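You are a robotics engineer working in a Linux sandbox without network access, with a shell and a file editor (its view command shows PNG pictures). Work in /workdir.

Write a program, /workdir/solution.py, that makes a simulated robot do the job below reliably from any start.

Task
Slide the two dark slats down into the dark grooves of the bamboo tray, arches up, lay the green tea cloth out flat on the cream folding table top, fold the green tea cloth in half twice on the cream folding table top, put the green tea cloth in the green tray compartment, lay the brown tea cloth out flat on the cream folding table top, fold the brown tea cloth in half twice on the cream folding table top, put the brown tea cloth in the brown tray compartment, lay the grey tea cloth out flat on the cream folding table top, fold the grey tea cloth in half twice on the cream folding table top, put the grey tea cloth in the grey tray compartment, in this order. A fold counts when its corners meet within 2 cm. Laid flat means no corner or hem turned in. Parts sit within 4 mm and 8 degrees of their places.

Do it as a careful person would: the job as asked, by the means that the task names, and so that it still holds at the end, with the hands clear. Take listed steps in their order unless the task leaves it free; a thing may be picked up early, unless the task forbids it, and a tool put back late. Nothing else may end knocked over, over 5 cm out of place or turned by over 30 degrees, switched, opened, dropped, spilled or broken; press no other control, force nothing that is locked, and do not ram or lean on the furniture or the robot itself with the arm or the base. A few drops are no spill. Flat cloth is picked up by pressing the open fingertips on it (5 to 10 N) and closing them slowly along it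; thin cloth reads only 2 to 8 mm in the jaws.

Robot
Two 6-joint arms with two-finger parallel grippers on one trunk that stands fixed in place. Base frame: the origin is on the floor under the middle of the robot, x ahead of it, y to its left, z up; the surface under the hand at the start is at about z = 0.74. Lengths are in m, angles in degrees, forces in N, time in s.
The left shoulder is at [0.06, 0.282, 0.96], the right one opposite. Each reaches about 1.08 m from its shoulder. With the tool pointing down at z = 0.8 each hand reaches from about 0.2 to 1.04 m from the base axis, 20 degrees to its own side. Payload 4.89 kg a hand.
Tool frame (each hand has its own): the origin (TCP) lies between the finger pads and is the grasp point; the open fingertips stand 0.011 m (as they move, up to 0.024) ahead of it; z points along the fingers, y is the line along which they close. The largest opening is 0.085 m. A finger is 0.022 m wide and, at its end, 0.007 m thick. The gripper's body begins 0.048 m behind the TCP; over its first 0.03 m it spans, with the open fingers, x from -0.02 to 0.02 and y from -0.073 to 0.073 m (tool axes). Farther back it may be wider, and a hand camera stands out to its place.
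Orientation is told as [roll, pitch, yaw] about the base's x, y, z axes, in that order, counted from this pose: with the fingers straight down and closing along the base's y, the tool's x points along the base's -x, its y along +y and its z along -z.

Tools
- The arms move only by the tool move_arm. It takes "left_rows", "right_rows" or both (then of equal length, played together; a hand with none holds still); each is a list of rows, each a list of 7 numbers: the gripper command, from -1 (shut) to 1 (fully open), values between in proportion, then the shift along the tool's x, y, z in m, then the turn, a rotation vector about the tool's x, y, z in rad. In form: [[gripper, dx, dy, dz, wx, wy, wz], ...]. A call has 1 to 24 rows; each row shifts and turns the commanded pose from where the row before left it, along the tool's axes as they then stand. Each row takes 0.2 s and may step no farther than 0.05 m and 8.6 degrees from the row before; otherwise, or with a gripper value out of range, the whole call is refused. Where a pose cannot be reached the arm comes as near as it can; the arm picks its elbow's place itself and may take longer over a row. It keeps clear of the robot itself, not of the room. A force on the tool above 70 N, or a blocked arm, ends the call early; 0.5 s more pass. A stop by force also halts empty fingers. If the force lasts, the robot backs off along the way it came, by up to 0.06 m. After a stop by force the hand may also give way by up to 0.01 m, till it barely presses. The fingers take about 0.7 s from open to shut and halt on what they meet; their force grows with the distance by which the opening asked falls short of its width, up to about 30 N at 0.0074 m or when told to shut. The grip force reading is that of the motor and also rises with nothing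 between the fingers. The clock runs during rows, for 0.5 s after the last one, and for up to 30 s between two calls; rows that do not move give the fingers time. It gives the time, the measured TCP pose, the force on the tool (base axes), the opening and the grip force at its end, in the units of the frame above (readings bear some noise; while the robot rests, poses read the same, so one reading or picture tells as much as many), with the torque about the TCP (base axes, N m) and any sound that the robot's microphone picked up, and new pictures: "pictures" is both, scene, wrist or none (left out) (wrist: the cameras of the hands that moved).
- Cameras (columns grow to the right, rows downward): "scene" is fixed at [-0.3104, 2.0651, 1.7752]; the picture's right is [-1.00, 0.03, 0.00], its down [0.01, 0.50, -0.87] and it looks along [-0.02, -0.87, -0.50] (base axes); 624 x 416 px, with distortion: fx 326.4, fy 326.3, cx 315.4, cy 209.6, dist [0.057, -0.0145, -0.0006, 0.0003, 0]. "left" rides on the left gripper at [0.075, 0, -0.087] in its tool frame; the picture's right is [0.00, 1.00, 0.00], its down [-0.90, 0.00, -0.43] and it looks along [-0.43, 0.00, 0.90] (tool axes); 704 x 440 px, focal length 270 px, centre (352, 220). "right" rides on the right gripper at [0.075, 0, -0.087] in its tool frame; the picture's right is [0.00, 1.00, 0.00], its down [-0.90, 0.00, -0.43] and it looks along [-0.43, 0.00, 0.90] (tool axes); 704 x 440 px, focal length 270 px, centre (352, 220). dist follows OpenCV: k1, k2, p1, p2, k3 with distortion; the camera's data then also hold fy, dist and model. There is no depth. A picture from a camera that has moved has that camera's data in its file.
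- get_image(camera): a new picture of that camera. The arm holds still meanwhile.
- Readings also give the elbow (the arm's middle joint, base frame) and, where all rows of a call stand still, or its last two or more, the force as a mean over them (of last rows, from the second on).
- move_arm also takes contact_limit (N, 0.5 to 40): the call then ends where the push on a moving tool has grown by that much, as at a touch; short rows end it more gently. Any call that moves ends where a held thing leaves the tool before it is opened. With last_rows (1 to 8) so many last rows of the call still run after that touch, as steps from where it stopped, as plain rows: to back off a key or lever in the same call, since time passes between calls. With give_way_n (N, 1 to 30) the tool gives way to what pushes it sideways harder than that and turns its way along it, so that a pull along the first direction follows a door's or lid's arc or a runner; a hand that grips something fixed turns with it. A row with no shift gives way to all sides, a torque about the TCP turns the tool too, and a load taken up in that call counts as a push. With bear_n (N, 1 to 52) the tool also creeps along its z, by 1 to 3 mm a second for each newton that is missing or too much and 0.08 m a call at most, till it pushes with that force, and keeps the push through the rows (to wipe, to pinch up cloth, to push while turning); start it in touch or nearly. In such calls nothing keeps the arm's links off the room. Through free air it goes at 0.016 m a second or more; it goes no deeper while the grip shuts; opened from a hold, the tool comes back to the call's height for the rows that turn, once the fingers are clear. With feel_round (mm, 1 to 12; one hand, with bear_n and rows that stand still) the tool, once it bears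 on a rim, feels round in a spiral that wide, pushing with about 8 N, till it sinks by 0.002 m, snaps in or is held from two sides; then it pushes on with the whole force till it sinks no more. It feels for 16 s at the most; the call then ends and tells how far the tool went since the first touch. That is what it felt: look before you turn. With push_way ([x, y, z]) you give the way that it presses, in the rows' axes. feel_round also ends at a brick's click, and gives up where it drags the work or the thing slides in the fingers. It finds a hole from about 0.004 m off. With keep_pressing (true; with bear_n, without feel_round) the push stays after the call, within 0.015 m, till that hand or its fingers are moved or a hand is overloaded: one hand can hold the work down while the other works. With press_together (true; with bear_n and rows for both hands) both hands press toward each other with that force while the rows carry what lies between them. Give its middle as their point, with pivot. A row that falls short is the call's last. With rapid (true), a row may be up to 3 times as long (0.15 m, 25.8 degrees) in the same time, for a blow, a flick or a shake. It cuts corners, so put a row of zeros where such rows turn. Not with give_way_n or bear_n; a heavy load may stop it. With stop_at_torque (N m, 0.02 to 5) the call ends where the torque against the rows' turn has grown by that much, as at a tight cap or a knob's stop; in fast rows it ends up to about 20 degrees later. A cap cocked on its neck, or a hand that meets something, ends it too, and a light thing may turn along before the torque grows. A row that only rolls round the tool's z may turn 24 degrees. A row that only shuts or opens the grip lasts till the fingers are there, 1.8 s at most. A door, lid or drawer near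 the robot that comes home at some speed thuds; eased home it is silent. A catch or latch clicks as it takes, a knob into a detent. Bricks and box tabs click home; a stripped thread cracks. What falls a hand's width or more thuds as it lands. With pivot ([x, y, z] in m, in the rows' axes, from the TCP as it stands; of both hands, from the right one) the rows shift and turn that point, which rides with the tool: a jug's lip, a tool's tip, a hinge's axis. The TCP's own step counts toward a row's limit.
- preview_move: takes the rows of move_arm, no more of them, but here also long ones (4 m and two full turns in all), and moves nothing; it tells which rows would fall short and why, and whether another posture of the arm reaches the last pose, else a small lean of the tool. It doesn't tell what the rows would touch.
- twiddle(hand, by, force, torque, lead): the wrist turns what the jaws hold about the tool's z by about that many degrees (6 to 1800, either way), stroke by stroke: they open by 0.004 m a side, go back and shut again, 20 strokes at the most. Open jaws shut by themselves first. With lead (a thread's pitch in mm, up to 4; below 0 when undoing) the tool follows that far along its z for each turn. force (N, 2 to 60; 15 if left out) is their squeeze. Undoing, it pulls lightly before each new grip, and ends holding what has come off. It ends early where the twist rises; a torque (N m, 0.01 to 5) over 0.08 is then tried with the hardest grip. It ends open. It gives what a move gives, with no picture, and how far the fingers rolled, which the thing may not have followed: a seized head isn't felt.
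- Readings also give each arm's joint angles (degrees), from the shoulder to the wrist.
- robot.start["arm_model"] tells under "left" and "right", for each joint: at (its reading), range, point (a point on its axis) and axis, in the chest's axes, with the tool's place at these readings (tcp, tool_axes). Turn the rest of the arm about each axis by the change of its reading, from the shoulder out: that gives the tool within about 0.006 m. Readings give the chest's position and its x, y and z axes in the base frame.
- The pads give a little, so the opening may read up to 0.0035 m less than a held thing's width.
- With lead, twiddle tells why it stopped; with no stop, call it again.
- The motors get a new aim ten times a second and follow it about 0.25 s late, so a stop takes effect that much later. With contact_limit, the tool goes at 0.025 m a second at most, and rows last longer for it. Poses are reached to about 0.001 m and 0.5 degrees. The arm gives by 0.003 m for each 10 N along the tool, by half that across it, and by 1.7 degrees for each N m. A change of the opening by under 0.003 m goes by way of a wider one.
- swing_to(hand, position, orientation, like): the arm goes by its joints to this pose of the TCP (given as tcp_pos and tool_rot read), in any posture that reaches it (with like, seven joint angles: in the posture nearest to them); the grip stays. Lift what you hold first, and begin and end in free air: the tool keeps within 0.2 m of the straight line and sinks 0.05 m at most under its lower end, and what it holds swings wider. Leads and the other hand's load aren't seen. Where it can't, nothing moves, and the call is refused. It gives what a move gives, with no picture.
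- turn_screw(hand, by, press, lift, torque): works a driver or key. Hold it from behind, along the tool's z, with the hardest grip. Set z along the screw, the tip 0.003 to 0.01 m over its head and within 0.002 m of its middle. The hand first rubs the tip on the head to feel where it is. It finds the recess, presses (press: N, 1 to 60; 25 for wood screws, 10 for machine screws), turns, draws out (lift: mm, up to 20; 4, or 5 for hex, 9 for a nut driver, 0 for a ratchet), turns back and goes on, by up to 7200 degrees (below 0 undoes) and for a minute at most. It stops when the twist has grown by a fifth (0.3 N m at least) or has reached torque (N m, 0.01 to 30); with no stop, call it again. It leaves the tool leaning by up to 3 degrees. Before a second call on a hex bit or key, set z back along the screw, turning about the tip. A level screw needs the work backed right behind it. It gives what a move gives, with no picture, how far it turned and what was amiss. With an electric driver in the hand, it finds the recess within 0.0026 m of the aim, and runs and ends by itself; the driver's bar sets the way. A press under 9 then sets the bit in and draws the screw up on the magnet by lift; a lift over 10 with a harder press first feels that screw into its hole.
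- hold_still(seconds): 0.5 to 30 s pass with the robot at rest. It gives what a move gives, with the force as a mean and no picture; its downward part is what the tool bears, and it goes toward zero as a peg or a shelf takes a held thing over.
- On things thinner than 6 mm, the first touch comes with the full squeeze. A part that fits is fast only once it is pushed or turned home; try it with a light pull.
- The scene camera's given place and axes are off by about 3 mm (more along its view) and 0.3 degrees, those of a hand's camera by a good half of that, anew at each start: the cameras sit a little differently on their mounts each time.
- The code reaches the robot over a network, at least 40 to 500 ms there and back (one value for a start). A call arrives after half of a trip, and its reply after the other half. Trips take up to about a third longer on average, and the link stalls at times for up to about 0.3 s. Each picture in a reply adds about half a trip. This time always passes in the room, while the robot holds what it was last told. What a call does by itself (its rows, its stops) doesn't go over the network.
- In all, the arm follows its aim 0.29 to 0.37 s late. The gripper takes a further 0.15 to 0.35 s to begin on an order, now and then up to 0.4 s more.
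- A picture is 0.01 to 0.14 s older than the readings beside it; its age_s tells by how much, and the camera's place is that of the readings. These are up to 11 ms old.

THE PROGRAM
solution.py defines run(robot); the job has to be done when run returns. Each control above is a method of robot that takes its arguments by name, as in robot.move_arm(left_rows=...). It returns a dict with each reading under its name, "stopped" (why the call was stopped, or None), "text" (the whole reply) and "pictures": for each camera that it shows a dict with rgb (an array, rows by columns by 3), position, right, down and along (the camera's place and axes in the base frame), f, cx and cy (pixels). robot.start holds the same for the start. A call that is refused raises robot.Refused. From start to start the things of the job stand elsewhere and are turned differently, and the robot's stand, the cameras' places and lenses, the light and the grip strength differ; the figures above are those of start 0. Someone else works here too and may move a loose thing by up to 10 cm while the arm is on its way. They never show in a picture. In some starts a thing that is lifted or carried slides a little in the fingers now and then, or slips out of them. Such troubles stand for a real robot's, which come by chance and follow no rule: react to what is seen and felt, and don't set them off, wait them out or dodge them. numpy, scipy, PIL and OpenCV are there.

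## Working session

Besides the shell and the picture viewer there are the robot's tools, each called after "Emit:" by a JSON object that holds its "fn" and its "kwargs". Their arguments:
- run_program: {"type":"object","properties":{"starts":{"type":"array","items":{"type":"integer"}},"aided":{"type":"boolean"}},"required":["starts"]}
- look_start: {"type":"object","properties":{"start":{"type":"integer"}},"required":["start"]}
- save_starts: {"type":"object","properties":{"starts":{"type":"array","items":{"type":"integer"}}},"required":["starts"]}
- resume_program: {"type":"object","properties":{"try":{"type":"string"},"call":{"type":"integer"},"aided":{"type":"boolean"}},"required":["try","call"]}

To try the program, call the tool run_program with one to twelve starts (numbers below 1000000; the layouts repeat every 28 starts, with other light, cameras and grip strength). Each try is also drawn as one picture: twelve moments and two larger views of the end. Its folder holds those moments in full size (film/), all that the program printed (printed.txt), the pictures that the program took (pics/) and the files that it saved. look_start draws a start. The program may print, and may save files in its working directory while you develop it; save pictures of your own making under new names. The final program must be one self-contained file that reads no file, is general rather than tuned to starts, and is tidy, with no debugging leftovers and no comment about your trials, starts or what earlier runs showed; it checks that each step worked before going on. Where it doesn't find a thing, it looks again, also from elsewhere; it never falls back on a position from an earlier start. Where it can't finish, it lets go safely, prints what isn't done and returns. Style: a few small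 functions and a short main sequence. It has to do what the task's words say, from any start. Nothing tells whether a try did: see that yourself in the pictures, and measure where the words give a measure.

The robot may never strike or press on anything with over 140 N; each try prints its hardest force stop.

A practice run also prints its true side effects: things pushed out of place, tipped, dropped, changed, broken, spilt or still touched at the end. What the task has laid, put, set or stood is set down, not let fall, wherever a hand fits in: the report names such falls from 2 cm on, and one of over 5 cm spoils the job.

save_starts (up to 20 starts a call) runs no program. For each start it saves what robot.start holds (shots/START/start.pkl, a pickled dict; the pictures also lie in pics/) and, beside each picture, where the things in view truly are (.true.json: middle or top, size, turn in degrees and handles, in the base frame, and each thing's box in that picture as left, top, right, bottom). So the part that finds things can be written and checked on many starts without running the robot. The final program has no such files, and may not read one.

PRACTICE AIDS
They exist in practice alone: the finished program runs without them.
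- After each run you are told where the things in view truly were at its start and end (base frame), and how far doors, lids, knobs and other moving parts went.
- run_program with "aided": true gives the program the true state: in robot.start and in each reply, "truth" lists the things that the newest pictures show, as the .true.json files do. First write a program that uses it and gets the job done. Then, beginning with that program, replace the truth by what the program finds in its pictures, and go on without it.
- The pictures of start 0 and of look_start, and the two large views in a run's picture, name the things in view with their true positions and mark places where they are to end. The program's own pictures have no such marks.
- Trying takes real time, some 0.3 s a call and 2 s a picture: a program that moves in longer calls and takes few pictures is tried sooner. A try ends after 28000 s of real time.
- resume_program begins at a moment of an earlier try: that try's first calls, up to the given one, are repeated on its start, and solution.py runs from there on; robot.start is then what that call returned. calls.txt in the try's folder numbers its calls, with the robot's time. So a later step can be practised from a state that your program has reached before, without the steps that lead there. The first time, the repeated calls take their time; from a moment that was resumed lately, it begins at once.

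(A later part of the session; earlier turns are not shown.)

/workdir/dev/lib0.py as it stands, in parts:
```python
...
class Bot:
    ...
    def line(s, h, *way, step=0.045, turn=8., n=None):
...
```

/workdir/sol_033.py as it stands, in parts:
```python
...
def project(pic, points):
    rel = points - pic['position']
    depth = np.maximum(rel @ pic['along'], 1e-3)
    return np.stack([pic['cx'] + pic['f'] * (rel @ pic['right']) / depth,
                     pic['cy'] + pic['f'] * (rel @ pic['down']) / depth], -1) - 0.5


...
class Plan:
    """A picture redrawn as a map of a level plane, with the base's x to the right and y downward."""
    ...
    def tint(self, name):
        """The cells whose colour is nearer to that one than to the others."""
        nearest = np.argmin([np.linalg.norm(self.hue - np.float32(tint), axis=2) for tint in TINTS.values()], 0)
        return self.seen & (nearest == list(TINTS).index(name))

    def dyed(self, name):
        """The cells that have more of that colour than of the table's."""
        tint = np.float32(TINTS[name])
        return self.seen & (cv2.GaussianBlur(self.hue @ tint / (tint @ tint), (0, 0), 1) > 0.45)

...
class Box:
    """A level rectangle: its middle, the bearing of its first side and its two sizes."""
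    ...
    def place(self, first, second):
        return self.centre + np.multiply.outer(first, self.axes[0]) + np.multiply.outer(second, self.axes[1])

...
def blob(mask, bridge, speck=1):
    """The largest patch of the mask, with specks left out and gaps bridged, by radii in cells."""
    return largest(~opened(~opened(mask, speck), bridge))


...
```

Emit:
{"fn": "run_program", "kwargs": {"starts": [560,561,564,566,568,570,573,575,577,579,582,585]}}

```text
start 560: the program ran to its end; ended at 1998 s after 854 calls; force stops 0; side effects: none; picture: runs/033_start560/film.png
truly, at the start (base frame, m): bamboo tray middle [0.651, -0.229, 0.756], turned -135.0 degrees; dark slat middle [0.419, 0.003, 0.765], turned -135.0 degrees; dark slat middle [0.447, -0.025, 0.765], turned -135.0 degrees; green tea cloth middle [0.67, 0.042, 0.758]; cream folding table top top [0.992, 0.152, 0.74], turned -135.0 degrees; green tray compartment top [0.534, -0.112, 0.747], turned -135.0 degrees; brown tea cloth middle [0.787, -0.087, 0.758]; brown tray compartment top [0.651, -0.229, 0.747], turned -135.0 degrees; grey tea cloth middle [0.904, -0.209, 0.761]; grey tray compartment top [0.767, -0.346, 0.747], turned -135.0 degrees; narrow basket middle [0.785, -0.081, 0.757], turned -137.0 degrees
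truly, at the end (base frame, m): bamboo tray middle [0.65, -0.229, 0.756], turned -135.0 degrees; dark slat middle [0.592, -0.171, 0.768], turned -135.0 degrees; dark slat middle [0.708, -0.287, 0.768], turned -135.0 degrees; green tea cloth middle [0.53, -0.113, 0.752]; cream folding table top top [0.992, 0.152, 0.74], turned -135.0 degrees; green tray compartment top [0.533, -0.113, 0.747], turned -135.0 degrees; brown tea cloth middle [0.71, 0.079, 0.742]; brown tray compartment top [0.65, -0.229, 0.747], turned -135.0 degrees; grey tea cloth middle [1.134, 0.145, 0.761]; grey tray compartment top [0.767, -0.345, 0.747], turned -135.0 degrees; narrow basket middle [1.009, 0.267, 0.757], turned -134.0 degrees
632 s: the green cloth lies flat.
658 s: the green cloth has its corners 3 mm apart.
698 s: the green cloth has its corners 15 mm apart.
756 s: the green cloth has its corners 21 mm apart.
756 s: the green cloth is untidy and will be laid out again.
889 s: the green cloth lies flat.
914 s: the green cloth has its corners 0 mm apart.
954 s: the green cloth has its corners 6 mm apart.
1013 s: the green cloth has its corners 13 mm apart.
1013 s: the green cloth lies folded in its compartment.
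1230 s: the brown cloth lies flat.
1257 s: the brown cloth has its corners 1 mm apart.
1298 s: the brown cloth has its corners 18 mm apart.
1356 s: the brown cloth has its corners 23 mm apart.
1356 s: the brown cloth is untidy and will be laid out again.
1504 s: the brown cloth lies flat.
1531 s: the brown cloth has its corners 0 mm apart.
1573 s: the brown cloth has its corners 16 mm apart.
1632 s: the brown cloth has its corners 22 mm apart.
1632 s: the brown cloth is untidy and will be laid out again.
1782 s: the brown cloth lies flat.
1807 s: the brown cloth has its corners 0 mm apart.
1848 s: the brown cloth has its corners 11 mm apart.
1908 s: the brown cloth has its corners 22 mm apart.
1908 s: the brown cloth is untidy and will be laid out again.
Stopped: the time allowed for the job is used up. Not done: putting the brown cloth away, putting the grey cloth away, putting the basket back

start 561: the program ran to its end; ended at 1136 s after 479 calls; force stops 0; side effects: none; picture: runs/033_start561/film.png
truly, at the start (base frame, m): bamboo tray middle [0.577, -0.172, 0.756], turned -134.0 degrees; dark slat middle [0.336, 0.093, 0.761], turned -137.0 degrees; dark slat middle [0.376, 0.045, 0.765], turned -135.0 degrees; green tea cloth middle [0.625, 0.111, 0.758]; cream folding table top top [0.922, 0.223, 0.74], turned -135.0 degrees; green tray compartment top [0.458, -0.057, 0.747], turned -134.0 degrees; brown tea cloth middle [0.766, 0.008, 0.758]; brown tray compartment top [0.577, -0.172, 0.747], turned -134.0 degrees; grey tea cloth middle [0.905, -0.088, 0.761]; grey tray compartment top [0.695, -0.287, 0.747], turned -134.0 degrees
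truly, at the end (base frame, m): bamboo tray middle [0.578, -0.172, 0.756], turned -134.0 degrees; dark slat middle [0.519, -0.115, 0.768], turned -134.0 degrees; dark slat middle [0.637, -0.229, 0.768], turned -134.0 degrees; green tea cloth middle [0.453, -0.049, 0.752]; cream folding table top top [0.922, 0.223, 0.74], turned -135.0 degrees; green tray compartment top [0.459, -0.058, 0.747], turned -134.0 degrees; brown tea cloth middle [0.579, -0.172, 0.752]; brown tray compartment top [0.578, -0.172, 0.747], turned -134.0 degrees; grey tea cloth middle [0.697, -0.294, 0.753]; grey tray compartment top [0.697, -0.287, 0.747], turned -134.0 degrees; narrow basket middle [0.761, 0.01, 0.757], turned -127.0 degrees
289 s: the green cloth lies flat.
315 s: the green cloth has its corners 12 mm apart.
360 s: the green cloth has its corners 13 mm apart.
422 s: the green cloth has its corners 12 mm apart.
422 s: the green cloth lies folded in its compartment.
604 s: the brown cloth lies flat.
630 s: the brown cloth has its corners 6 mm apart.
674 s: the brown cloth has its corners 8 mm apart.
736 s: the brown cloth has its corners 4 mm apart.
736 s: the brown cloth lies folded in its compartment.
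957 s: the grey cloth lies flat.
984 s: the grey cloth has its corners 18 mm apart.
1028 s: the grey cloth has its corners 13 mm apart.
1093 s: the grey cloth has its corners 19 mm apart.
1093 s: the grey cloth lies folded in its compartment.
The slats are seated and the three cloths lie folded in the tray.

start 564: the program ran to its end; ended at 1370 s after 565 calls; force stops 0; side effects: none; picture: runs/033_start564/film.png
truly, at the start (base frame, m): bamboo tray middle [0.655, -0.245, 0.756], turned -136.0 degrees; dark slat middle [0.419, 0.003, 0.765], turned -135.0 degrees; dark slat middle [0.447, -0.025, 0.765], turned -135.0 degrees; green tea cloth middle [0.692, 0.057, 0.758]; cream folding table top top [0.992, 0.152, 0.74], turned -135.0 degrees; green tray compartment top [0.54, -0.127, 0.747], turned -136.0 degrees; brown tea cloth middle [0.803, -0.077, 0.758]; brown tray compartment top [0.655, -0.245, 0.747], turned -136.0 degrees; grey tea cloth middle [0.914, -0.205, 0.761]; grey tray compartment top [0.769, -0.364, 0.747], turned -136.0 degrees; narrow basket middle [0.801, -0.071, 0.757], turned -140.0 degrees
truly, at the end (base frame, m): bamboo tray middle [0.654, -0.246, 0.756], turned -136.0 degrees; dark slat middle [0.598, -0.186, 0.768], turned -136.0 degrees; dark slat middle [0.712, -0.305, 0.768], turned -136.0 degrees; green tea cloth middle [0.536, -0.117, 0.752]; cream folding table top top [0.992, 0.152, 0.74], turned -135.0 degrees; green tray compartment top [0.54, -0.127, 0.747], turned -136.0 degrees; brown tea cloth middle [0.655, -0.244, 0.753]; brown tray compartment top [0.654, -0.246, 0.747], turned -136.0 degrees; grey tea cloth middle [0.761, -0.358, 0.752]; grey tray compartment top [0.769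, -0.364, 0.747], turned -136.0 degrees; narrow basket middle [0.8, -0.074, 0.757], turned -140.0 degrees
262 s: the green cloth lies flat.
291 s: the green cloth has its corners 19 mm apart.
335 s: the green cloth has its corners 27 mm apart.
335 s: the green cloth is untidy and will be laid out again.
452 s: the green cloth lies flat.
481 s: the green cloth has its corners 19 mm apart.
525 s: the green cloth has its corners 15 mm apart.
589 s: the green cloth has its corners 19 mm apart.
589 s: the green cloth lies folded in its compartment.
729 s: the brown cloth lies flat.
758 s: the brown cloth has its corners 10 mm apart.
802 s: the brown cloth has its corners 10 mm apart.
867 s: the brown cloth has its corners 16 mm apart.
867 s: the brown cloth lies folded in its compartment.
1188 s: the grey cloth lies flat.
1215 s: the grey cloth has its corners 10 mm apart.
1260 s: the grey cloth has its corners 5 mm apart.
1326 s: the grey cloth has its corners 10 mm apart.
1326 s: the grey cloth lies folded in its compartment.
The slats are seated and the three cloths lie folded in the tray.

start 566: the program ran to its end; ended at 1514 s after 686 calls; force stops 0; side effects: none; picture: runs/033_start566/film.png
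truly, at the start (base frame, m): bamboo tray middle [0.647, -0.238, 0.756], turned -136.0 degrees; dark slat middle [0.39, 0.009, 0.761], turned -136.0 degrees; dark slat middle [0.447, -0.025, 0.765], turned -135.0 degrees; green tea cloth middle [0.593, 0.088, 0.758]; cream folding table top top [0.992, 0.152, 0.74], turned -135.0 degrees; green tray compartment top [0.532, -0.12, 0.747], turned -136.0 degrees; brown tea cloth middle [0.723, -0.027, 0.758]; brown tray compartment top [0.647, -0.238, 0.747], turned -136.0 degrees; grey tea cloth middle [0.853, -0.136, 0.761]; grey tray compartment top [0.762, -0.356, 0.747], turned -136.0 degrees; narrow basket middle [0.721, -0.022, 0.757], turned -131.0 degrees
truly, at the end (base frame, m): bamboo tray middle [0.645, -0.242, 0.756], turned -136.0 degrees; dark slat middle [0.588, -0.182, 0.768], turned -136.0 degrees; dark slat middle [0.702, -0.3, 0.768], turned -136.0 degrees; green tea cloth middle [0.523, -0.134, 0.754]; cream folding table top top [0.992, 0.152, 0.74], turned -135.0 degrees; green tray compartment top [0.529, -0.124, 0.747], turned -136.0 degrees; brown tea cloth middle [0.635, -0.242, 0.753]; brown tray compartment top [0.645, -0.242, 0.747], turned -136.0 degrees; grey tea cloth middle [0.753, -0.353, 0.752]; grey tray compartment top [0.76, -0.36, 0.747], turned -136.0 degrees; narrow basket middle [0.732, -0.016, 0.757], turned -134.0 degrees
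212 s: the green cloth lies flat.
236 s: the green cloth has its corners 16 mm apart.
262 s: the green cloth is untidy and will be laid out again.
681 s: the green cloth lies flat.
705 s: the green cloth has its corners 7 mm apart.
743 s: the green cloth has its corners 9 mm apart.
803 s: the green cloth has its corners 11 mm apart.
803 s: the green cloth lies folded in its compartment.
1064 s: the brown cloth lies flat.
1088 s: the brown cloth has its corners 4 mm apart.
1125 s: the brown cloth has its corners 8 mm apart.
1180 s: the brown cloth has its corners 15 mm apart.
1180 s: the brown cloth lies folded in its compartment.
1360 s: the grey cloth lies flat.
1385 s: the grey cloth has its corners 6 mm apart.
1428 s: the grey cloth has its corners 12 mm apart.
1489 s: the grey cloth has its corners 18 mm apart.
1489 s: the grey cloth lies folded in its compartment.
The slats are seated and the three cloths lie folded in the tray.

start 568: the program ran to its end; ended at 1260 s after 645 calls; force stops 0; side effects: none; picture: runs/033_start568/film.png
truly, at the start (base frame, m): bamboo tray middle [0.649, -0.233, 0.756], turned -135.0 degrees; dark slat middle [0.419, 0.003, 0.765], turned -135.0 degrees; dark slat middle [0.447, -0.025, 0.765], turned -135.0 degrees; green tea cloth middle [0.709, 0.145, 0.758]; cream folding table top top [0.992, 0.152, 0.74], turned -135.0 degrees; green tray compartment top [0.532, -0.117, 0.747], turned -135.0 degrees; brown tea cloth middle [0.803, -0.002, 0.758]; brown tray compartment top [0.649, -0.233, 0.747], turned -135.0 degrees; grey tea cloth middle [0.898, -0.142, 0.761]; grey tray compartment top [0.766, -0.349, 0.747], turned -135.0 degrees; narrow basket middle [0.802, 0.004, 0.757], turned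 -147.0 degrees
truly, at the end (base frame, m): bamboo tray middle [0.65, -0.232, 0.756], turned -135.0 degrees; dark slat middle [0.592, -0.174, 0.768], turned -135.0 degrees; dark slat middle [0.708, -0.29, 0.768], turned -135.0 degrees; green tea cloth middle [0.525, -0.113, 0.754]; cream folding table top top [0.992, 0.152, 0.74], turned -135.0 degrees; green tray compartment top [0.533, -0.116, 0.747], turned -135.0 degrees; brown tea cloth middle [0.644, -0.23, 0.752]; brown tray compartment top [0.65, -0.232, 0.747], turned -135.0 degrees; grey tea cloth middle [0.766, -0.344, 0.753]; grey tray compartment top [0.767, -0.349, 0.747], turned -135.0 degrees; narrow basket middle [0.799, 0.002, 0.757], turned -147.0 degrees
203 s: the green cloth lies flat.
224 s: the green cloth has its corners 16 mm apart.
259 s: the green cloth has its corners 22 mm apart.
259 s: the green cloth is untidy and will be laid out again.
404 s: the green cloth lies flat.
427 s: the green cloth has its corners 6 mm apart.
462 s: the green cloth has its corners 11 mm apart.
512 s: the green cloth has its corners 18 mm apart.
512 s: the green cloth lies folded in its compartment.
660 s: the brown cloth lies flat.
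682 s: the brown cloth has its corners 4 mm apart.
717 s: the brown cloth has its corners 8 mm apart.
768 s: the brown cloth has its corners 9 mm apart.
768 s: the brown cloth lies folded in its compartment.
924 s: the grey cloth lies flat.
948 s: the grey cloth has its corners 6 mm apart.
982 s: the grey cloth has its corners 19 mm apart.
1035 s: the grey cloth has its corners 21 mm apart.
1035 s: the grey cloth is untidy and will be laid out again.
1117 s: the grey cloth lies flat.
1139 s: the grey cloth has its corners 4 mm apart.
1174 s: the grey cloth has its corners 3 mm apart.
1227 s: the grey cloth has its corners 6 mm apart.
1227 s: the grey cloth lies folded in its compartment.
The slats are seated and the three cloths lie folded in the tray.

start 570: the program ran to its end; ended at 1327 s after 662 calls; force stops 0; side effects: none; picture: runs/033_start570/film.png
truly, at the start (base frame, m): bamboo tray middle [0.633, -0.227, 0.756], turned -136.0 degrees; dark slat middle [0.419, 0.003, 0.765], turned -135.0 degrees; dark slat middle [0.447, -0.025, 0.765], turned -135.0 degrees; green tea cloth middle [0.675, 0.103, 0.758]; cream folding table top top [0.992, 0.152, 0.74], turned -135.0 degrees; green tray compartment top [0.518, -0.109, 0.747], turned -136.0 degrees; brown tea cloth middle [0.821, 0.008, 0.758]; brown tray compartment top [0.633, -0.227, 0.747], turned -136.0 degrees; grey tea cloth middle [0.965, -0.08, 0.761]; grey tray compartment top [0.748, -0.345, 0.747], turned -136.0 degrees; narrow basket middle [0.818, 0.013, 0.757], turned -123.0 degrees
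truly, at the end (base frame, m): bamboo tray middle [0.635, -0.226, 0.756], turned -136.0 degrees; dark slat middle [0.578, -0.166, 0.768], turned -136.0 degrees; dark slat middle [0.692, -0.284, 0.768], turned -136.0 degrees; green tea cloth middle [0.513, -0.107, 0.753]; cream folding table top top [0.992, 0.152, 0.74], turned -135.0 degrees; green tray compartment top [0.52, -0.107, 0.747], turned -136.0 degrees; brown tea cloth middle [0.641, -0.225, 0.753]; brown tray compartment top [0.635, -0.226, 0.747], turned -136.0 degrees; grey tea cloth middle [0.748, -0.346, 0.753]; grey tray compartment top [0.75, -0.344, 0.747], turned -136.0 degrees; narrow basket middle [0.817, 0.013, 0.757], turned -123.0 degrees
215 s: the green cloth lies flat.
239 s: the green cloth has its corners 35 mm apart.
239 s: the green cloth is untidy and will be laid out again.
337 s: the green cloth lies flat.
360 s: the green cloth has its corners 19 mm apart.
396 s: the green cloth has its corners 9 mm apart.
448 s: the green cloth has its corners 17 mm apart.
448 s: the green cloth lies folded in its compartment.
652 s: the brown cloth lies flat.
675 s: the brown cloth has its corners 20 mm apart.
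710 s: the brown cloth has its corners 21 mm apart.
710 s: the brown cloth is untidy and will be laid out again.
815 s: the brown cloth lies flat.
840 s: the brown cloth has its corners 8 mm apart.
875 s: the brown cloth has its corners 5 mm apart.
927 s: the brown cloth has its corners 4 mm apart.
927 s: the brown cloth lies folded in its compartment.
1182 s: the grey cloth lies flat.
1204 s: the grey cloth has its corners 11 mm apart.
1240 s: the grey cloth has its corners 10 mm apart.
1293 s: the grey cloth has its corners 17 mm apart.
1293 s: the grey cloth lies folded in its compartment.
The slats are seated and the three cloths lie folded in the tray.

start 573: the program ran to its end; ended at 1259 s after 577 calls; force stops 0; side effects: none; picture: runs/033_start573/film.png
truly, at the start (base frame, m): bamboo tray middle [0.644, -0.241, 0.756], turned -136.0 degrees; dark slat middle [0.419, 0.003, 0.765], turned -135.0 degrees; dark slat middle [0.447, -0.025, 0.765], turned -135.0 degrees; green tea cloth middle [0.78, 0.086, 0.758]; cream folding table top top [0.992, 0.152, 0.74], turned -135.0 degrees; green tray compartment top [0.528, -0.124, 0.747], turned -136.0 degrees; brown tea cloth middle [0.886, -0.053, 0.758]; brown tray compartment top [0.644, -0.241, 0.747], turned -136.0 degrees; grey tea cloth middle [0.993, -0.184, 0.761]; grey tray compartment top [0.759, -0.359, 0.747], turned -136.0 degrees; narrow basket middle [0.885, -0.047, 0.757], turned -142.0 degrees
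truly, at the end (base frame, m): bamboo tray middle [0.647, -0.243, 0.756], turned -136.0 degrees; dark slat middle [0.589, -0.183, 0.768], turned -135.0 degrees; dark slat middle [0.704, -0.302, 0.768], turned -136.0 degrees; green tea cloth middle [0.53, -0.124, 0.752]; cream folding table top top [0.992, 0.152, 0.74], turned -135.0 degrees; green tray compartment top [0.532, -0.124, 0.747], turned -136.0 degrees; brown tea cloth middle [0.652, -0.253, 0.753]; brown tray compartment top [0.647, -0.243, 0.747], turned -136.0 degrees; grey tea cloth middle [0.765, -0.367, 0.753]; grey tray compartment top [0.762, -0.361, 0.747], turned -136.0 degrees; narrow basket middle [0.885, -0.049, 0.757], turned -142.0 degrees
237 s: the green cloth lies flat.
263 s: the green cloth has its corners 25 mm apart.
263 s: the green cloth is untidy and will be laid out again.
544 s: the green cloth lies flat.
568 s: the green cloth has its corners 7 mm apart.
607 s: the green cloth has its corners 11 mm apart.
664 s: the green cloth has its corners 5 mm apart.
664 s: the green cloth lies folded in its compartment.
841 s: the brown cloth lies flat.
866 s: the brown cloth has its corners 6 mm apart.
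904 s: the brown cloth has its corners 9 mm apart.
961 s: the brown cloth has its corners 12 mm apart.
961 s: the brown cloth lies folded in its compartment.
1093 s: the grey cloth lies flat.
1118 s: the grey cloth has its corners 12 mm apart.
1161 s: the grey cloth has its corners 11 mm apart.
1220 s: the grey cloth has its corners 18 mm apart.
1220 s: the grey cloth lies folded in its compartment.
The slats are seated and the three cloths lie folded in the tray.

start 575: the program ran to its end; ended at 1204 s after 509 calls; force stops 0; side effects: none; picture: runs/033_start575/film.png
truly, at the start (base frame, m): bamboo tray middle [0.651, -0.229, 0.756], turned -135.0 degrees; dark slat middle [0.419, 0.003, 0.765], turned -135.0 degrees; dark slat middle [0.447, -0.025, 0.765], turned -135.0 degrees; green tea cloth middle [0.615, 0.066, 0.758]; cream folding table top top [0.992, 0.152, 0.74], turned -135.0 degrees; green tray compartment top [0.534, -0.112, 0.747], turned -135.0 degrees; brown tea cloth middle [0.739, -0.056, 0.758]; brown tray compartment top [0.651, -0.229, 0.747], turned -135.0 degrees; grey tea cloth middle [0.864, -0.171, 0.761]; grey tray compartment top [0.767, -0.346, 0.747], turned -135.0 degrees; narrow basket middle [0.737, -0.05, 0.757], turned -134.0 degrees
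truly, at the end (base frame, m): bamboo tray middle [0.654, -0.228, 0.756], turned -135.0 degrees; dark slat middle [0.596, -0.17, 0.768], turned -135.0 degrees; dark slat middle [0.713, -0.286, 0.768], turned -135.0 degrees; green tea cloth middle [0.537, -0.113, 0.752]; cream folding table top top [0.992, 0.152, 0.74], turned -135.0 degrees; green tray compartment top [0.536, -0.112, 0.747], turned -135.0 degrees; brown tea cloth middle [0.664, -0.227, 0.753]; brown tray compartment top [0.654, -0.228, 0.747], turned -135.0 degrees; grey tea cloth middle [0.776, -0.345, 0.752]; grey tray compartment top [0.771, -0.345, 0.747], turned -135.0 degrees; narrow basket middle [0.738, -0.052, 0.757], turned -134.0 degrees
376 s: the green cloth lies flat.
402 s: the green cloth has its corners 15 mm apart.
445 s: the green cloth has its corners 11 mm apart.
506 s: the green cloth has its corners 17 mm apart.
506 s: the green cloth lies folded in its compartment.
643 s: the brown cloth lies flat.
672 s: the brown cloth has its corners 11 mm apart.
714 s: the brown cloth has its corners 3 mm apart.
776 s: the brown cloth has its corners 11 mm apart.
776 s: the brown cloth lies folded in its compartment.
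1029 s: the grey cloth lies flat.
1055 s: the grey cloth has its corners 10 mm apart.
1098 s: the grey cloth has its corners 4 mm apart.
1162 s: the grey cloth has its corners 11 mm apart.
1162 s: the grey cloth lies folded in its compartment.
The slats are seated and the three cloths lie folded in the tray.

start 577: the program ran to its end; ended at 1939 s after 875 calls; force stops 0; side effects: none; picture: runs/033_start577/film.png
truly, at the start (base frame, m): bamboo tray middle [0.657, -0.244, 0.756], turned -134.0 degrees; dark slat middle [0.413, 0.036, 0.761], turned -138.0 degrees; dark slat middle [0.447, -0.025, 0.765], turned -135.0 degrees; green tea cloth middle [0.695, 0.068, 0.758]; cream folding table top top [0.992, 0.152, 0.74], turned -135.0 degrees; green tray compartment top [0.538, -0.13, 0.747], turned -134.0 degrees; brown tea cloth middle [0.832, -0.04, 0.758]; brown tray compartment top [0.657, -0.244, 0.747], turned -134.0 degrees; grey tea cloth middle [0.968, -0.14, 0.761]; grey tray compartment top [0.775, -0.359, 0.747], turned -134.0 degrees; narrow basket middle [0.83, -0.034, 0.757], turned -128.0 degrees
truly, at the end (base frame, m): bamboo tray middle [0.659, -0.244, 0.756], turned -134.0 degrees; dark slat middle [0.6, -0.187, 0.768], turned -134.0 degrees; dark slat middle [0.719, -0.301, 0.768], turned -134.0 degrees; green tea cloth middle [0.538, -0.121, 0.752]; cream folding table top top [0.992, 0.152, 0.74], turned -135.0 degrees; green tray compartment top [0.54, -0.13, 0.747], turned -134.0 degrees; brown tea cloth middle [0.658, -0.24, 0.753]; brown tray compartment top [0.659, -0.244, 0.747], turned -134.0 degrees; grey tea cloth middle [0.783, -0.356, 0.753]; grey tray compartment top [0.778, -0.358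, 0.747], turned -134.0 degrees; narrow basket middle [0.828, -0.036, 0.757], turned -128.0 degrees
232 s: the green cloth lies flat.
258 s: the green cloth has its corners 15 mm apart.
296 s: the green cloth has its corners 26 mm apart.
296 s: the green cloth is untidy and will be laid out again.
432 s: the green cloth lies flat.
457 s: the green cloth has its corners 9 mm apart.
497 s: the green cloth has its corners 13 mm apart.
553 s: the green cloth has its corners 17 mm apart.
553 s: the green cloth lies folded in its compartment.
1522 s: the brown cloth lies flat.
1546 s: the brown cloth has its corners 5 mm apart.
1590 s: the brown cloth has its corners 7 mm apart.
1646 s: the brown cloth has its corners 5 mm apart.
1646 s: the brown cloth lies folded in its compartment.
1779 s: the grey cloth lies flat.
1803 s: the grey cloth has its corners 14 mm apart.
1842 s: the grey cloth has its corners 11 mm apart.
1901 s: the grey cloth has its corners 14 mm apart.
1901 s: the grey cloth lies folded in its compartment.
The slats are seated and the three cloths lie folded in the tray.

start 579: the program ran to its end; ended at 1752 s after 874 calls; force stops 0; side effects: none; picture: runs/033_start579/film.png
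truly, at the start (base frame, m): bamboo tray middle [0.651, -0.229, 0.756], turned -135.0 degrees; dark slat middle [0.401, 0.018, 0.761], turned -137.0 degrees; dark slat middle [0.451, -0.022, 0.765], turned -135.0 degrees; green tea cloth middle [0.763, 0.074, 0.758]; cream folding table top top [0.992, 0.152, 0.74], turned -135.0 degrees; green tray compartment top [0.534, -0.112, 0.747], turned -135.0 degrees; brown tea cloth middle [0.853, -0.075, 0.758]; brown tray compartment top [0.651, -0.229, 0.747], turned -135.0 degrees; grey tea cloth middle [0.944, -0.217, 0.761]; grey tray compartment top [0.767, -0.346, 0.747], turned -135.0 degrees
truly, at the end (base frame, m): bamboo tray middle [0.651, -0.229, 0.756], turned -135.0 degrees; dark slat middle [0.593, -0.17, 0.768], turned -135.0 degrees; dark slat middle [0.71, -0.286, 0.768], turned -135.0 degrees; green tea cloth middle [0.539, -0.111, 0.753]; cream folding table top top [0.992, 0.152, 0.74], turned -135.0 degrees; green tray compartment top [0.535, -0.112, 0.747], turned -135.0 degrees; brown tea cloth middle [0.65, -0.232, 0.752]; brown tray compartment top [0.651, -0.229, 0.747], turned -135.0 degrees; grey tea cloth middle [0.77, -0.346, 0.753]; grey tray compartment top [0.768, -0.345, 0.747], turned -135.0 degrees; narrow basket middle [0.853, -0.071, 0.757], turned -149.0 degrees
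462 s: the green cloth lies flat.
484 s: the green cloth has its corners 3 mm apart.
518 s: the green cloth has its corners 27 mm apart.
518 s: the green cloth is untidy and will be laid out again.
766 s: the green cloth lies flat.
789 s: the green cloth has its corners 3 mm apart.
824 s: the green cloth has its corners 4 mm apart.
874 s: the green cloth has its corners 15 mm apart.
874 s: the green cloth lies folded in its compartment.
998 s: the brown cloth lies flat.
1021 s: the brown cloth has its corners 3 mm apart.
1054 s: the brown cloth has its corners 8 mm apart.
1104 s: the brown cloth has its corners 23 mm apart.
1104 s: the brown cloth is untidy and will be laid out again.
1344 s: the brown cloth lies flat.
1366 s: the brown cloth has its corners 5 mm apart.
1400 s: the brown cloth has its corners 12 mm apart.
1450 s: the brown cloth has its corners 18 mm apart.
1450 s: the brown cloth lies folded in its compartment.
1612 s: the grey cloth lies flat.
1635 s: the grey cloth has its corners 5 mm apart.
1668 s: the grey cloth has its corners 11 mm apart.
1719 s: the grey cloth has its corners 17 mm apart.
1719 s: the grey cloth lies folded in its compartment.
The slats are seated and the three cloths lie folded in the tray.

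start 582: the program ran to its end; ended at 2041 s after 819 calls; force stops 0; side effects: none; picture: runs/033_start582/film.png
truly, at the start (base frame, m): bamboo tray middle [0.632, -0.222, 0.756], turned -134.0 degrees; dark slat middle [0.419, 0.003, 0.765], turned -135.0 degrees; dark slat middle [0.447, -0.025, 0.765], turned -135.0 degrees; green tea cloth middle [0.706, 0.098, 0.758]; cream folding table top top [0.992, 0.152, 0.74], turned -135.0 degrees; green tray compartment top [0.515, -0.107, 0.747], turned -134.0 degrees; brown tea cloth middle [0.836, -0.018, 0.758]; brown tray compartment top [0.632, -0.222, 0.747], turned -134.0 degrees; grey tea cloth middle [0.966, -0.127, 0.761]; grey tray compartment top [0.75, -0.338, 0.747], turned -134.0 degrees; narrow basket middle [0.834, -0.013, 0.757], turned -131.0 degrees
truly, at the end (base frame, m): bamboo tray middle [0.634, -0.222, 0.756], turned -135.0 degrees; dark slat middle [0.575, -0.164, 0.768], turned -134.0 degrees; dark slat middle [0.694, -0.279, 0.768], turned -135.0 degrees; green tea cloth middle [0.51, -0.103, 0.752]; cream folding table top top [0.992, 0.152, 0.74], turned -135.0 degrees; green tray compartment top [0.516, -0.106, 0.747], turned -135.0 degrees; brown tea cloth middle [0.628, -0.217, 0.753]; brown tray compartment top [0.634, -0.222, 0.747], turned -135.0 degrees; grey tea cloth middle [0.709, 0.073, 0.749]; grey tray compartment top [0.752, -0.337, 0.747], turned -135.0 degrees; narrow basket middle [1.008, 0.261, 0.757], turned -135.0 degrees
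312 s: the green cloth lies flat.
339 s: the green cloth has its corners 0 mm apart.
384 s: the green cloth has its corners 6 mm apart.
448 s: the green cloth has its corners 14 mm apart.
448 s: the green cloth lies folded in its compartment.
691 s: the brown cloth lies flat.
719 s: the brown cloth has its corners 2 mm apart.
766 s: the brown cloth has its corners 19 mm apart.
830 s: the brown cloth has its corners 24 mm apart.
830 s: the brown cloth is untidy and will be laid out again.
984 s: the brown cloth lies flat.
1011 s: the brown cloth has its corners 3 mm apart.
1056 s: the brown cloth has its corners 15 mm apart.
1119 s: the brown cloth has its corners 27 mm apart.
1119 s: the brown cloth is untidy and will be laid out again.
1321 s: the brown cloth lies flat.
1348 s: the brown cloth has its corners 1 mm apart.
1392 s: the brown cloth has its corners 7 mm apart.
1457 s: the brown cloth has its corners 54 mm apart.
1457 s: the brown cloth is untidy and will be laid out again.
1834 s: the brown cloth lies flat.
1862 s: the brown cloth has its corners 19 mm apart.
1907 s: the brown cloth has its corners 5 mm apart.
1970 s: the brown cloth has its corners 7 mm apart.
1970 s: the brown cloth lies folded in its compartment.
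Stopped: the time allowed for the job is used up. Not done: putting the grey cloth away, putting the basket back

start 585: the program ran to its end; ended at 1105 s after 524 calls; force stops 0; side effects: none; picture: runs/033_start585/film.png
truly, at the start (base frame, m): bamboo tray middle [0.657, -0.237, 0.756], turned -135.0 degrees; dark slat middle [0.398, 0.01, 0.761], turned -136.0 degrees; dark slat middle [0.447, -0.025, 0.765], turned -135.0 degrees; green tea cloth middle [0.711, 0.044, 0.758]; cream folding table top top [0.992, 0.152, 0.74], turned -135.0 degrees; green tray compartment top [0.54, -0.12, 0.747], turned -135.0 degrees; brown tea cloth middle [0.843, -0.071, 0.758]; brown tray compartment top [0.657, -0.237, 0.747], turned -135.0 degrees; grey tea cloth middle [0.974, -0.178, 0.761]; grey tray compartment top [0.773, -0.354, 0.747], turned -135.0 degrees; narrow basket middle [0.84, -0.065, 0.757], turned -130.0 degrees
truly, at the end (base frame, m): bamboo tray middle [0.657, -0.237, 0.756], turned -135.0 degrees; dark slat middle [0.599, -0.178, 0.768], turned -135.0 degrees; dark slat middle [0.715, -0.295, 0.768], turned -135.0 degrees; green tea cloth middle [0.538, -0.124, 0.752]; cream folding table top top [0.992, 0.152, 0.74], turned -135.0 degrees; green tray compartment top [0.54, -0.12, 0.747], turned -135.0 degrees; brown tea cloth middle [0.644, -0.246, 0.754]; brown tray compartment top [0.657, -0.237, 0.747], turned -135.0 degrees; grey tea cloth middle [0.767, -0.354, 0.753]; grey tray compartment top [0.773, -0.354, 0.747], turned -135.0 degrees; narrow basket middle [0.836, -0.067, 0.757], turned -131.0 degrees
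223 s: the green cloth lies flat.
248 s: the green cloth has its corners 7 mm apart.
288 s: the green cloth has its corners 10 mm apart.
344 s: the green cloth has its corners 15 mm apart.
344 s: the green cloth lies folded in its compartment.
612 s: the brown cloth lies flat.
635 s: the brown cloth has its corners 3 mm apart.
674 s: the brown cloth has its corners 6 mm apart.
729 s: the brown cloth has its corners 13 mm apart.
729 s: the brown cloth lies folded in its compartment.
948 s: the grey cloth lies flat.
971 s: the grey cloth has its corners 5 mm apart.
1009 s: the grey cloth has its corners 10 mm apart.
1067 s: the grey cloth has its corners 19 mm apart.
1067 s: the grey cloth lies folded in its compartment.
The slats are seated and the three cloths lie folded in the tray.
```

```bash
cd /workdir; d=runs/033_start585; ls $d $d/film; ls $d/pics | wc -l; grep -c get_image $d/calls.txt; ls $d/pics | head -12 | tr '\n' ' '; cat $d/pics/$(ls $d/pics | grep json | tail -1); sed -n 1,75p dev/p1_view.py
```

```text
runs/033_start585:
calls.txt
film
film.png
pics
printed.txt
solution.py

runs/033_start585/film:
00_0s.png
01_36s.png
02_79s.png
03_117s.png
04_175s.png
05_245s.png
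06_388s.png
07_538s.png
08_664s.png
09_775s.png
10_960s.png
11_1105s.png
156
75
000_left.json 000_left.png 000_right.json 000_right.png 000_scene.json 000_scene.png 001_right.json 001_right.png 003_right.json 003_right.png 006_right.json 006_right.png {"position": [0.7749, -0.0209, 1.2029], "right": [0.7088, -0.7054, 0.0013], "down": [-0.6807, -0.6835, 0.2637], "along": [-0.1851, -0.1878, -0.9646], "f": 270.5, "cx": 352.0, "cy": 220.0, "age_s": 0.053}

# ---------------------------------------------------------------- pictures

CAMERA_PLACE = np.array([0.075, 0, -0.087])
OWN_FINGERS = np.array([[0, 440], [0, 385], [70, 335], [165, 322], [190, 305], [226, 248], [266, 248], [266, 300],
                        [240, 365], [250, 400], [280, 372], [424, 372], [454, 400], [464, 365], [438, 300],
                        [438, 248], [478, 248], [514, 305], [539, 322], [634, 335], [704, 385], [704, 440]])

# Red and blue against green, as logarithms, with the table top as white.
TINTS = {'cream': (0, 0), 'green': (-0.36, -0.25), 'brown': (0.37, -0.17), 'grey': (-0.05, 0.105), 'blue': (-0.27, 0.25),
         'bamboo': (0.2, -0.47)}


def project(pic, points):
    rel = points - pic['position']
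    depth = np.maximum(rel @ pic['along'], 1e-3)
    return np.stack([pic['cx'] + pic['f'] * (rel @ pic['right']) / depth,
                     pic['cy'] + pic['f'] * (rel @ pic['down']) / depth], -1) - 0.5


def viewpoint(hand, xy, height, yaw, tilt=-10):
    """The pose from which the camera, that high, has xy in the middle of the picture's free part."""
    p = pose((0, 0), 0, yaw, tilt * heading(yaw))
    camera = np.append(xy - height * np.tan(np.radians(tilt + 10)) * heading(yaw), TABLE_Z + height)
    p[:3] = camera - axes(p) @ (CAMERA_PLACE - TIP * UP)
    while arm_plane(hand, p)[1] > ARM_SPAN:
        p[:2] -= 0.005 * unit(p[:2] - SHOULDER[hand][:2])
    return p


def hidden(pic, arms, hand):
    """The pixels that the hand's own open fingers and the other hand cover."""
    mask = cv2.fillPoly(np.zeros(pic['rgb'].shape[:2], np.uint8), [OWN_FINGERS], 1)
    other = 'left' if hand == 'right' else 'right'
    p, half = arms.where(other), arms.width(other) / 2
    blocks = [((-0.014, 0.014), (-half - 0.012, half + 0.012), (-0.04, 0.002)),
              ((-0.022, 0.022), (-0.075, 0.075), (-0.11, -0.045)),
              ((-0.06, 0.06), (-0.07, 0.07), (-0.34, -0.11)),
              ((0.03, 0.105), (-0.03, 0.03), (-0.16, -0.095))]
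    for block in blocks:
        corners = p[:3] + np.stack(np.meshgrid(*block), -1).reshape(-1, 3) @ axes(p).T
        corners = corners[(corners - pic['position']) @ pic['along'] > 0.02]
        if len(corners) > 2:
            cv2.fillConvexPoly(mask, cv2.convexHull(project(pic, corners).astype(np.int32)), 1)
    return mask


class Plan:
    """A picture redrawn as a map of a level plane, with the base's x to the right and y downward."""

    def __init__(self, pic, covered, centre, half, height=0.002, cell=0.001):
        self.pic, self.covered = pic, covered
        self.origin, self.cell, self.height = np.asarray(centre)[:2] - half, cell, height
        steps = np.arange(int(2 * half / cell)) * cell
        self.xy = self.origin + np.stack(np.meshgrid(steps, steps), -1)
        pixels = project(pic, np.dstack([self.xy, np.full(self.xy.shape[:2], TABLE_Z + height)])).astype(np.float32)
        self.rgb = cv2.remap(np.asarray(pic['rgb'], np.float32), pixels, None, cv2.INTER_LINEAR)
        self.seen = cv2.remap(1 - covered, pixels, None, cv2.INTER_NEAREST) > 0
        free = np.asarray(pic['rgb'])[covered == 0][::7]
        white = np.median(free[free.min(1) >= np.percentile(free.min(1), 90)], 0)
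        shade = np.log((cv2.GaussianBlur(self.rgb, (0, 0), 0.7) + 3) / np.float32(white + 3))
        self.dark, self.hue = -shade.mean(2), shade[..., ::2] - shade[..., 1:2]

    def tint(self, name):
        """The cells whose colour is nearer to that one than to the others."""
        nearest = np.argmin([np.linalg.norm(self.hue - np.float32(tint), axis=2) for tint in TINTS.values()], 0)
        return self.seen & (nearest == list(TINTS).index(name))

    def dyed(self, name):
        """The cells that have more of that colour than of the table's."""
        tint = np.float32(TINTS[name])
        return self.seen & (cv2.GaussianBlur(self.hue @ tint / (tint @ tint), (0, 0), 1) > 0.45)

    def lowered(self, height):
```

```bash
cd /workdir; cat > v33.py <<'E'
import glob,re,json,sys,numpy as np,cv2
import sol_033 as S
def pics(d):
    T=[float(l.split()[1]) for l in open(d+'/calls.txt') if 'get_image' in l and l[0].isdigit()]
    F=sorted([f for f in glob.glob(d+'/pics/*.png') if '/000_' not in f],key=lambda f:int(f.split('/')[-1].split('_')[0]))
    assert len(T)==len(F),(d,len(T),len(F))
    return list(zip(T,F))
def load(f):
    p={k:np.array(v) for k,v in json.load(open(f[:-4]+'.json')).items()}; p['rgb']=cv2.imread(f)[...,::-1].copy(); return p
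def at(d,t): return load([f for T,f in pics(d) if T<t+1.6][-1])
def tile(p,c,ang,half,n,z):
    B=S.Box(c,ang,(1,1)); g=(np.mgrid[:n,:n]/n*2-1)*half; xy=B.place(g[1],-g[0])
    uv=S.project(p,np.dstack([xy,np.full((n,n),z)])).astype(np.float32)
    im=cv2.remap(p['rgb'],uv,None,cv2.INTER_CUBIC).astype(np.float32); im=im+1.0*(im-cv2.GaussianBlur(im,(0,0),5))
    return np.ascontiguousarray(np.clip(im*235/np.percentile(im,96),0,255).astype(np.uint8)[...,::-1])
def sheet(tiles,cols,out):
    tiles=tiles+[tiles[0]*0]*(-len(tiles)%cols); cv2.imwrite(out,np.vstack([np.hstack(tiles[i:i+cols]) for i in range(0,len(tiles),cols)]),[1,90])
if __name__=='__main__':
    A,Fl=[],[]
    for d in sorted(glob.glob('runs/033_*')):
        L=open(d+'/printed.txt').read().splitlines()
        for i,l in enumerate(L):
            if 'folded in its' in l and d[-3:] not in('560','582'):
                p=at(d,int(l.split()[0])); im=tile(p,p['position'][:2],225,0.09,360,0.752)
                cv2.putText(im,d[-3:]+' '+l.split()[3]+' '+L[i-1].split()[-3],(3,15),0,.6,(0,0,255),2); cv2.line(im,(310,352),(350,352),(255,255,255),3); A.append(im)
                p=at(d,int(L[i-4].split()[0])); c=p['position'][:2]
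                pl=S.Plan(p,cv2.fillPoly(np.zeros((440,704),np.uint8),[S.OWN_FINGERS],1),c,0.22); m=S.blob(pl.dyed(l.split()[3])&~pl.tint('blue')&(np.linalg.norm(pl.xy-c,axis=2)<0.2),7,2)
                im=tile(p,pl.xy[m].mean(0) if m.any() else c,45,0.17,250,0.742); cv2.putText(im,d[-3:],(3,15),0,.6,(0,0,255),2); Fl.append(im)
    sheet(A[:15],3,'v/a.jpg'); sheet(A[15:],3,'v/b.jpg'); sheet(Fl,6,'v/c.jpg')
E
rm -f v/a.jpg v/b.jpg v/c.jpg; python3 v33.py
```

```text
(no output)
```

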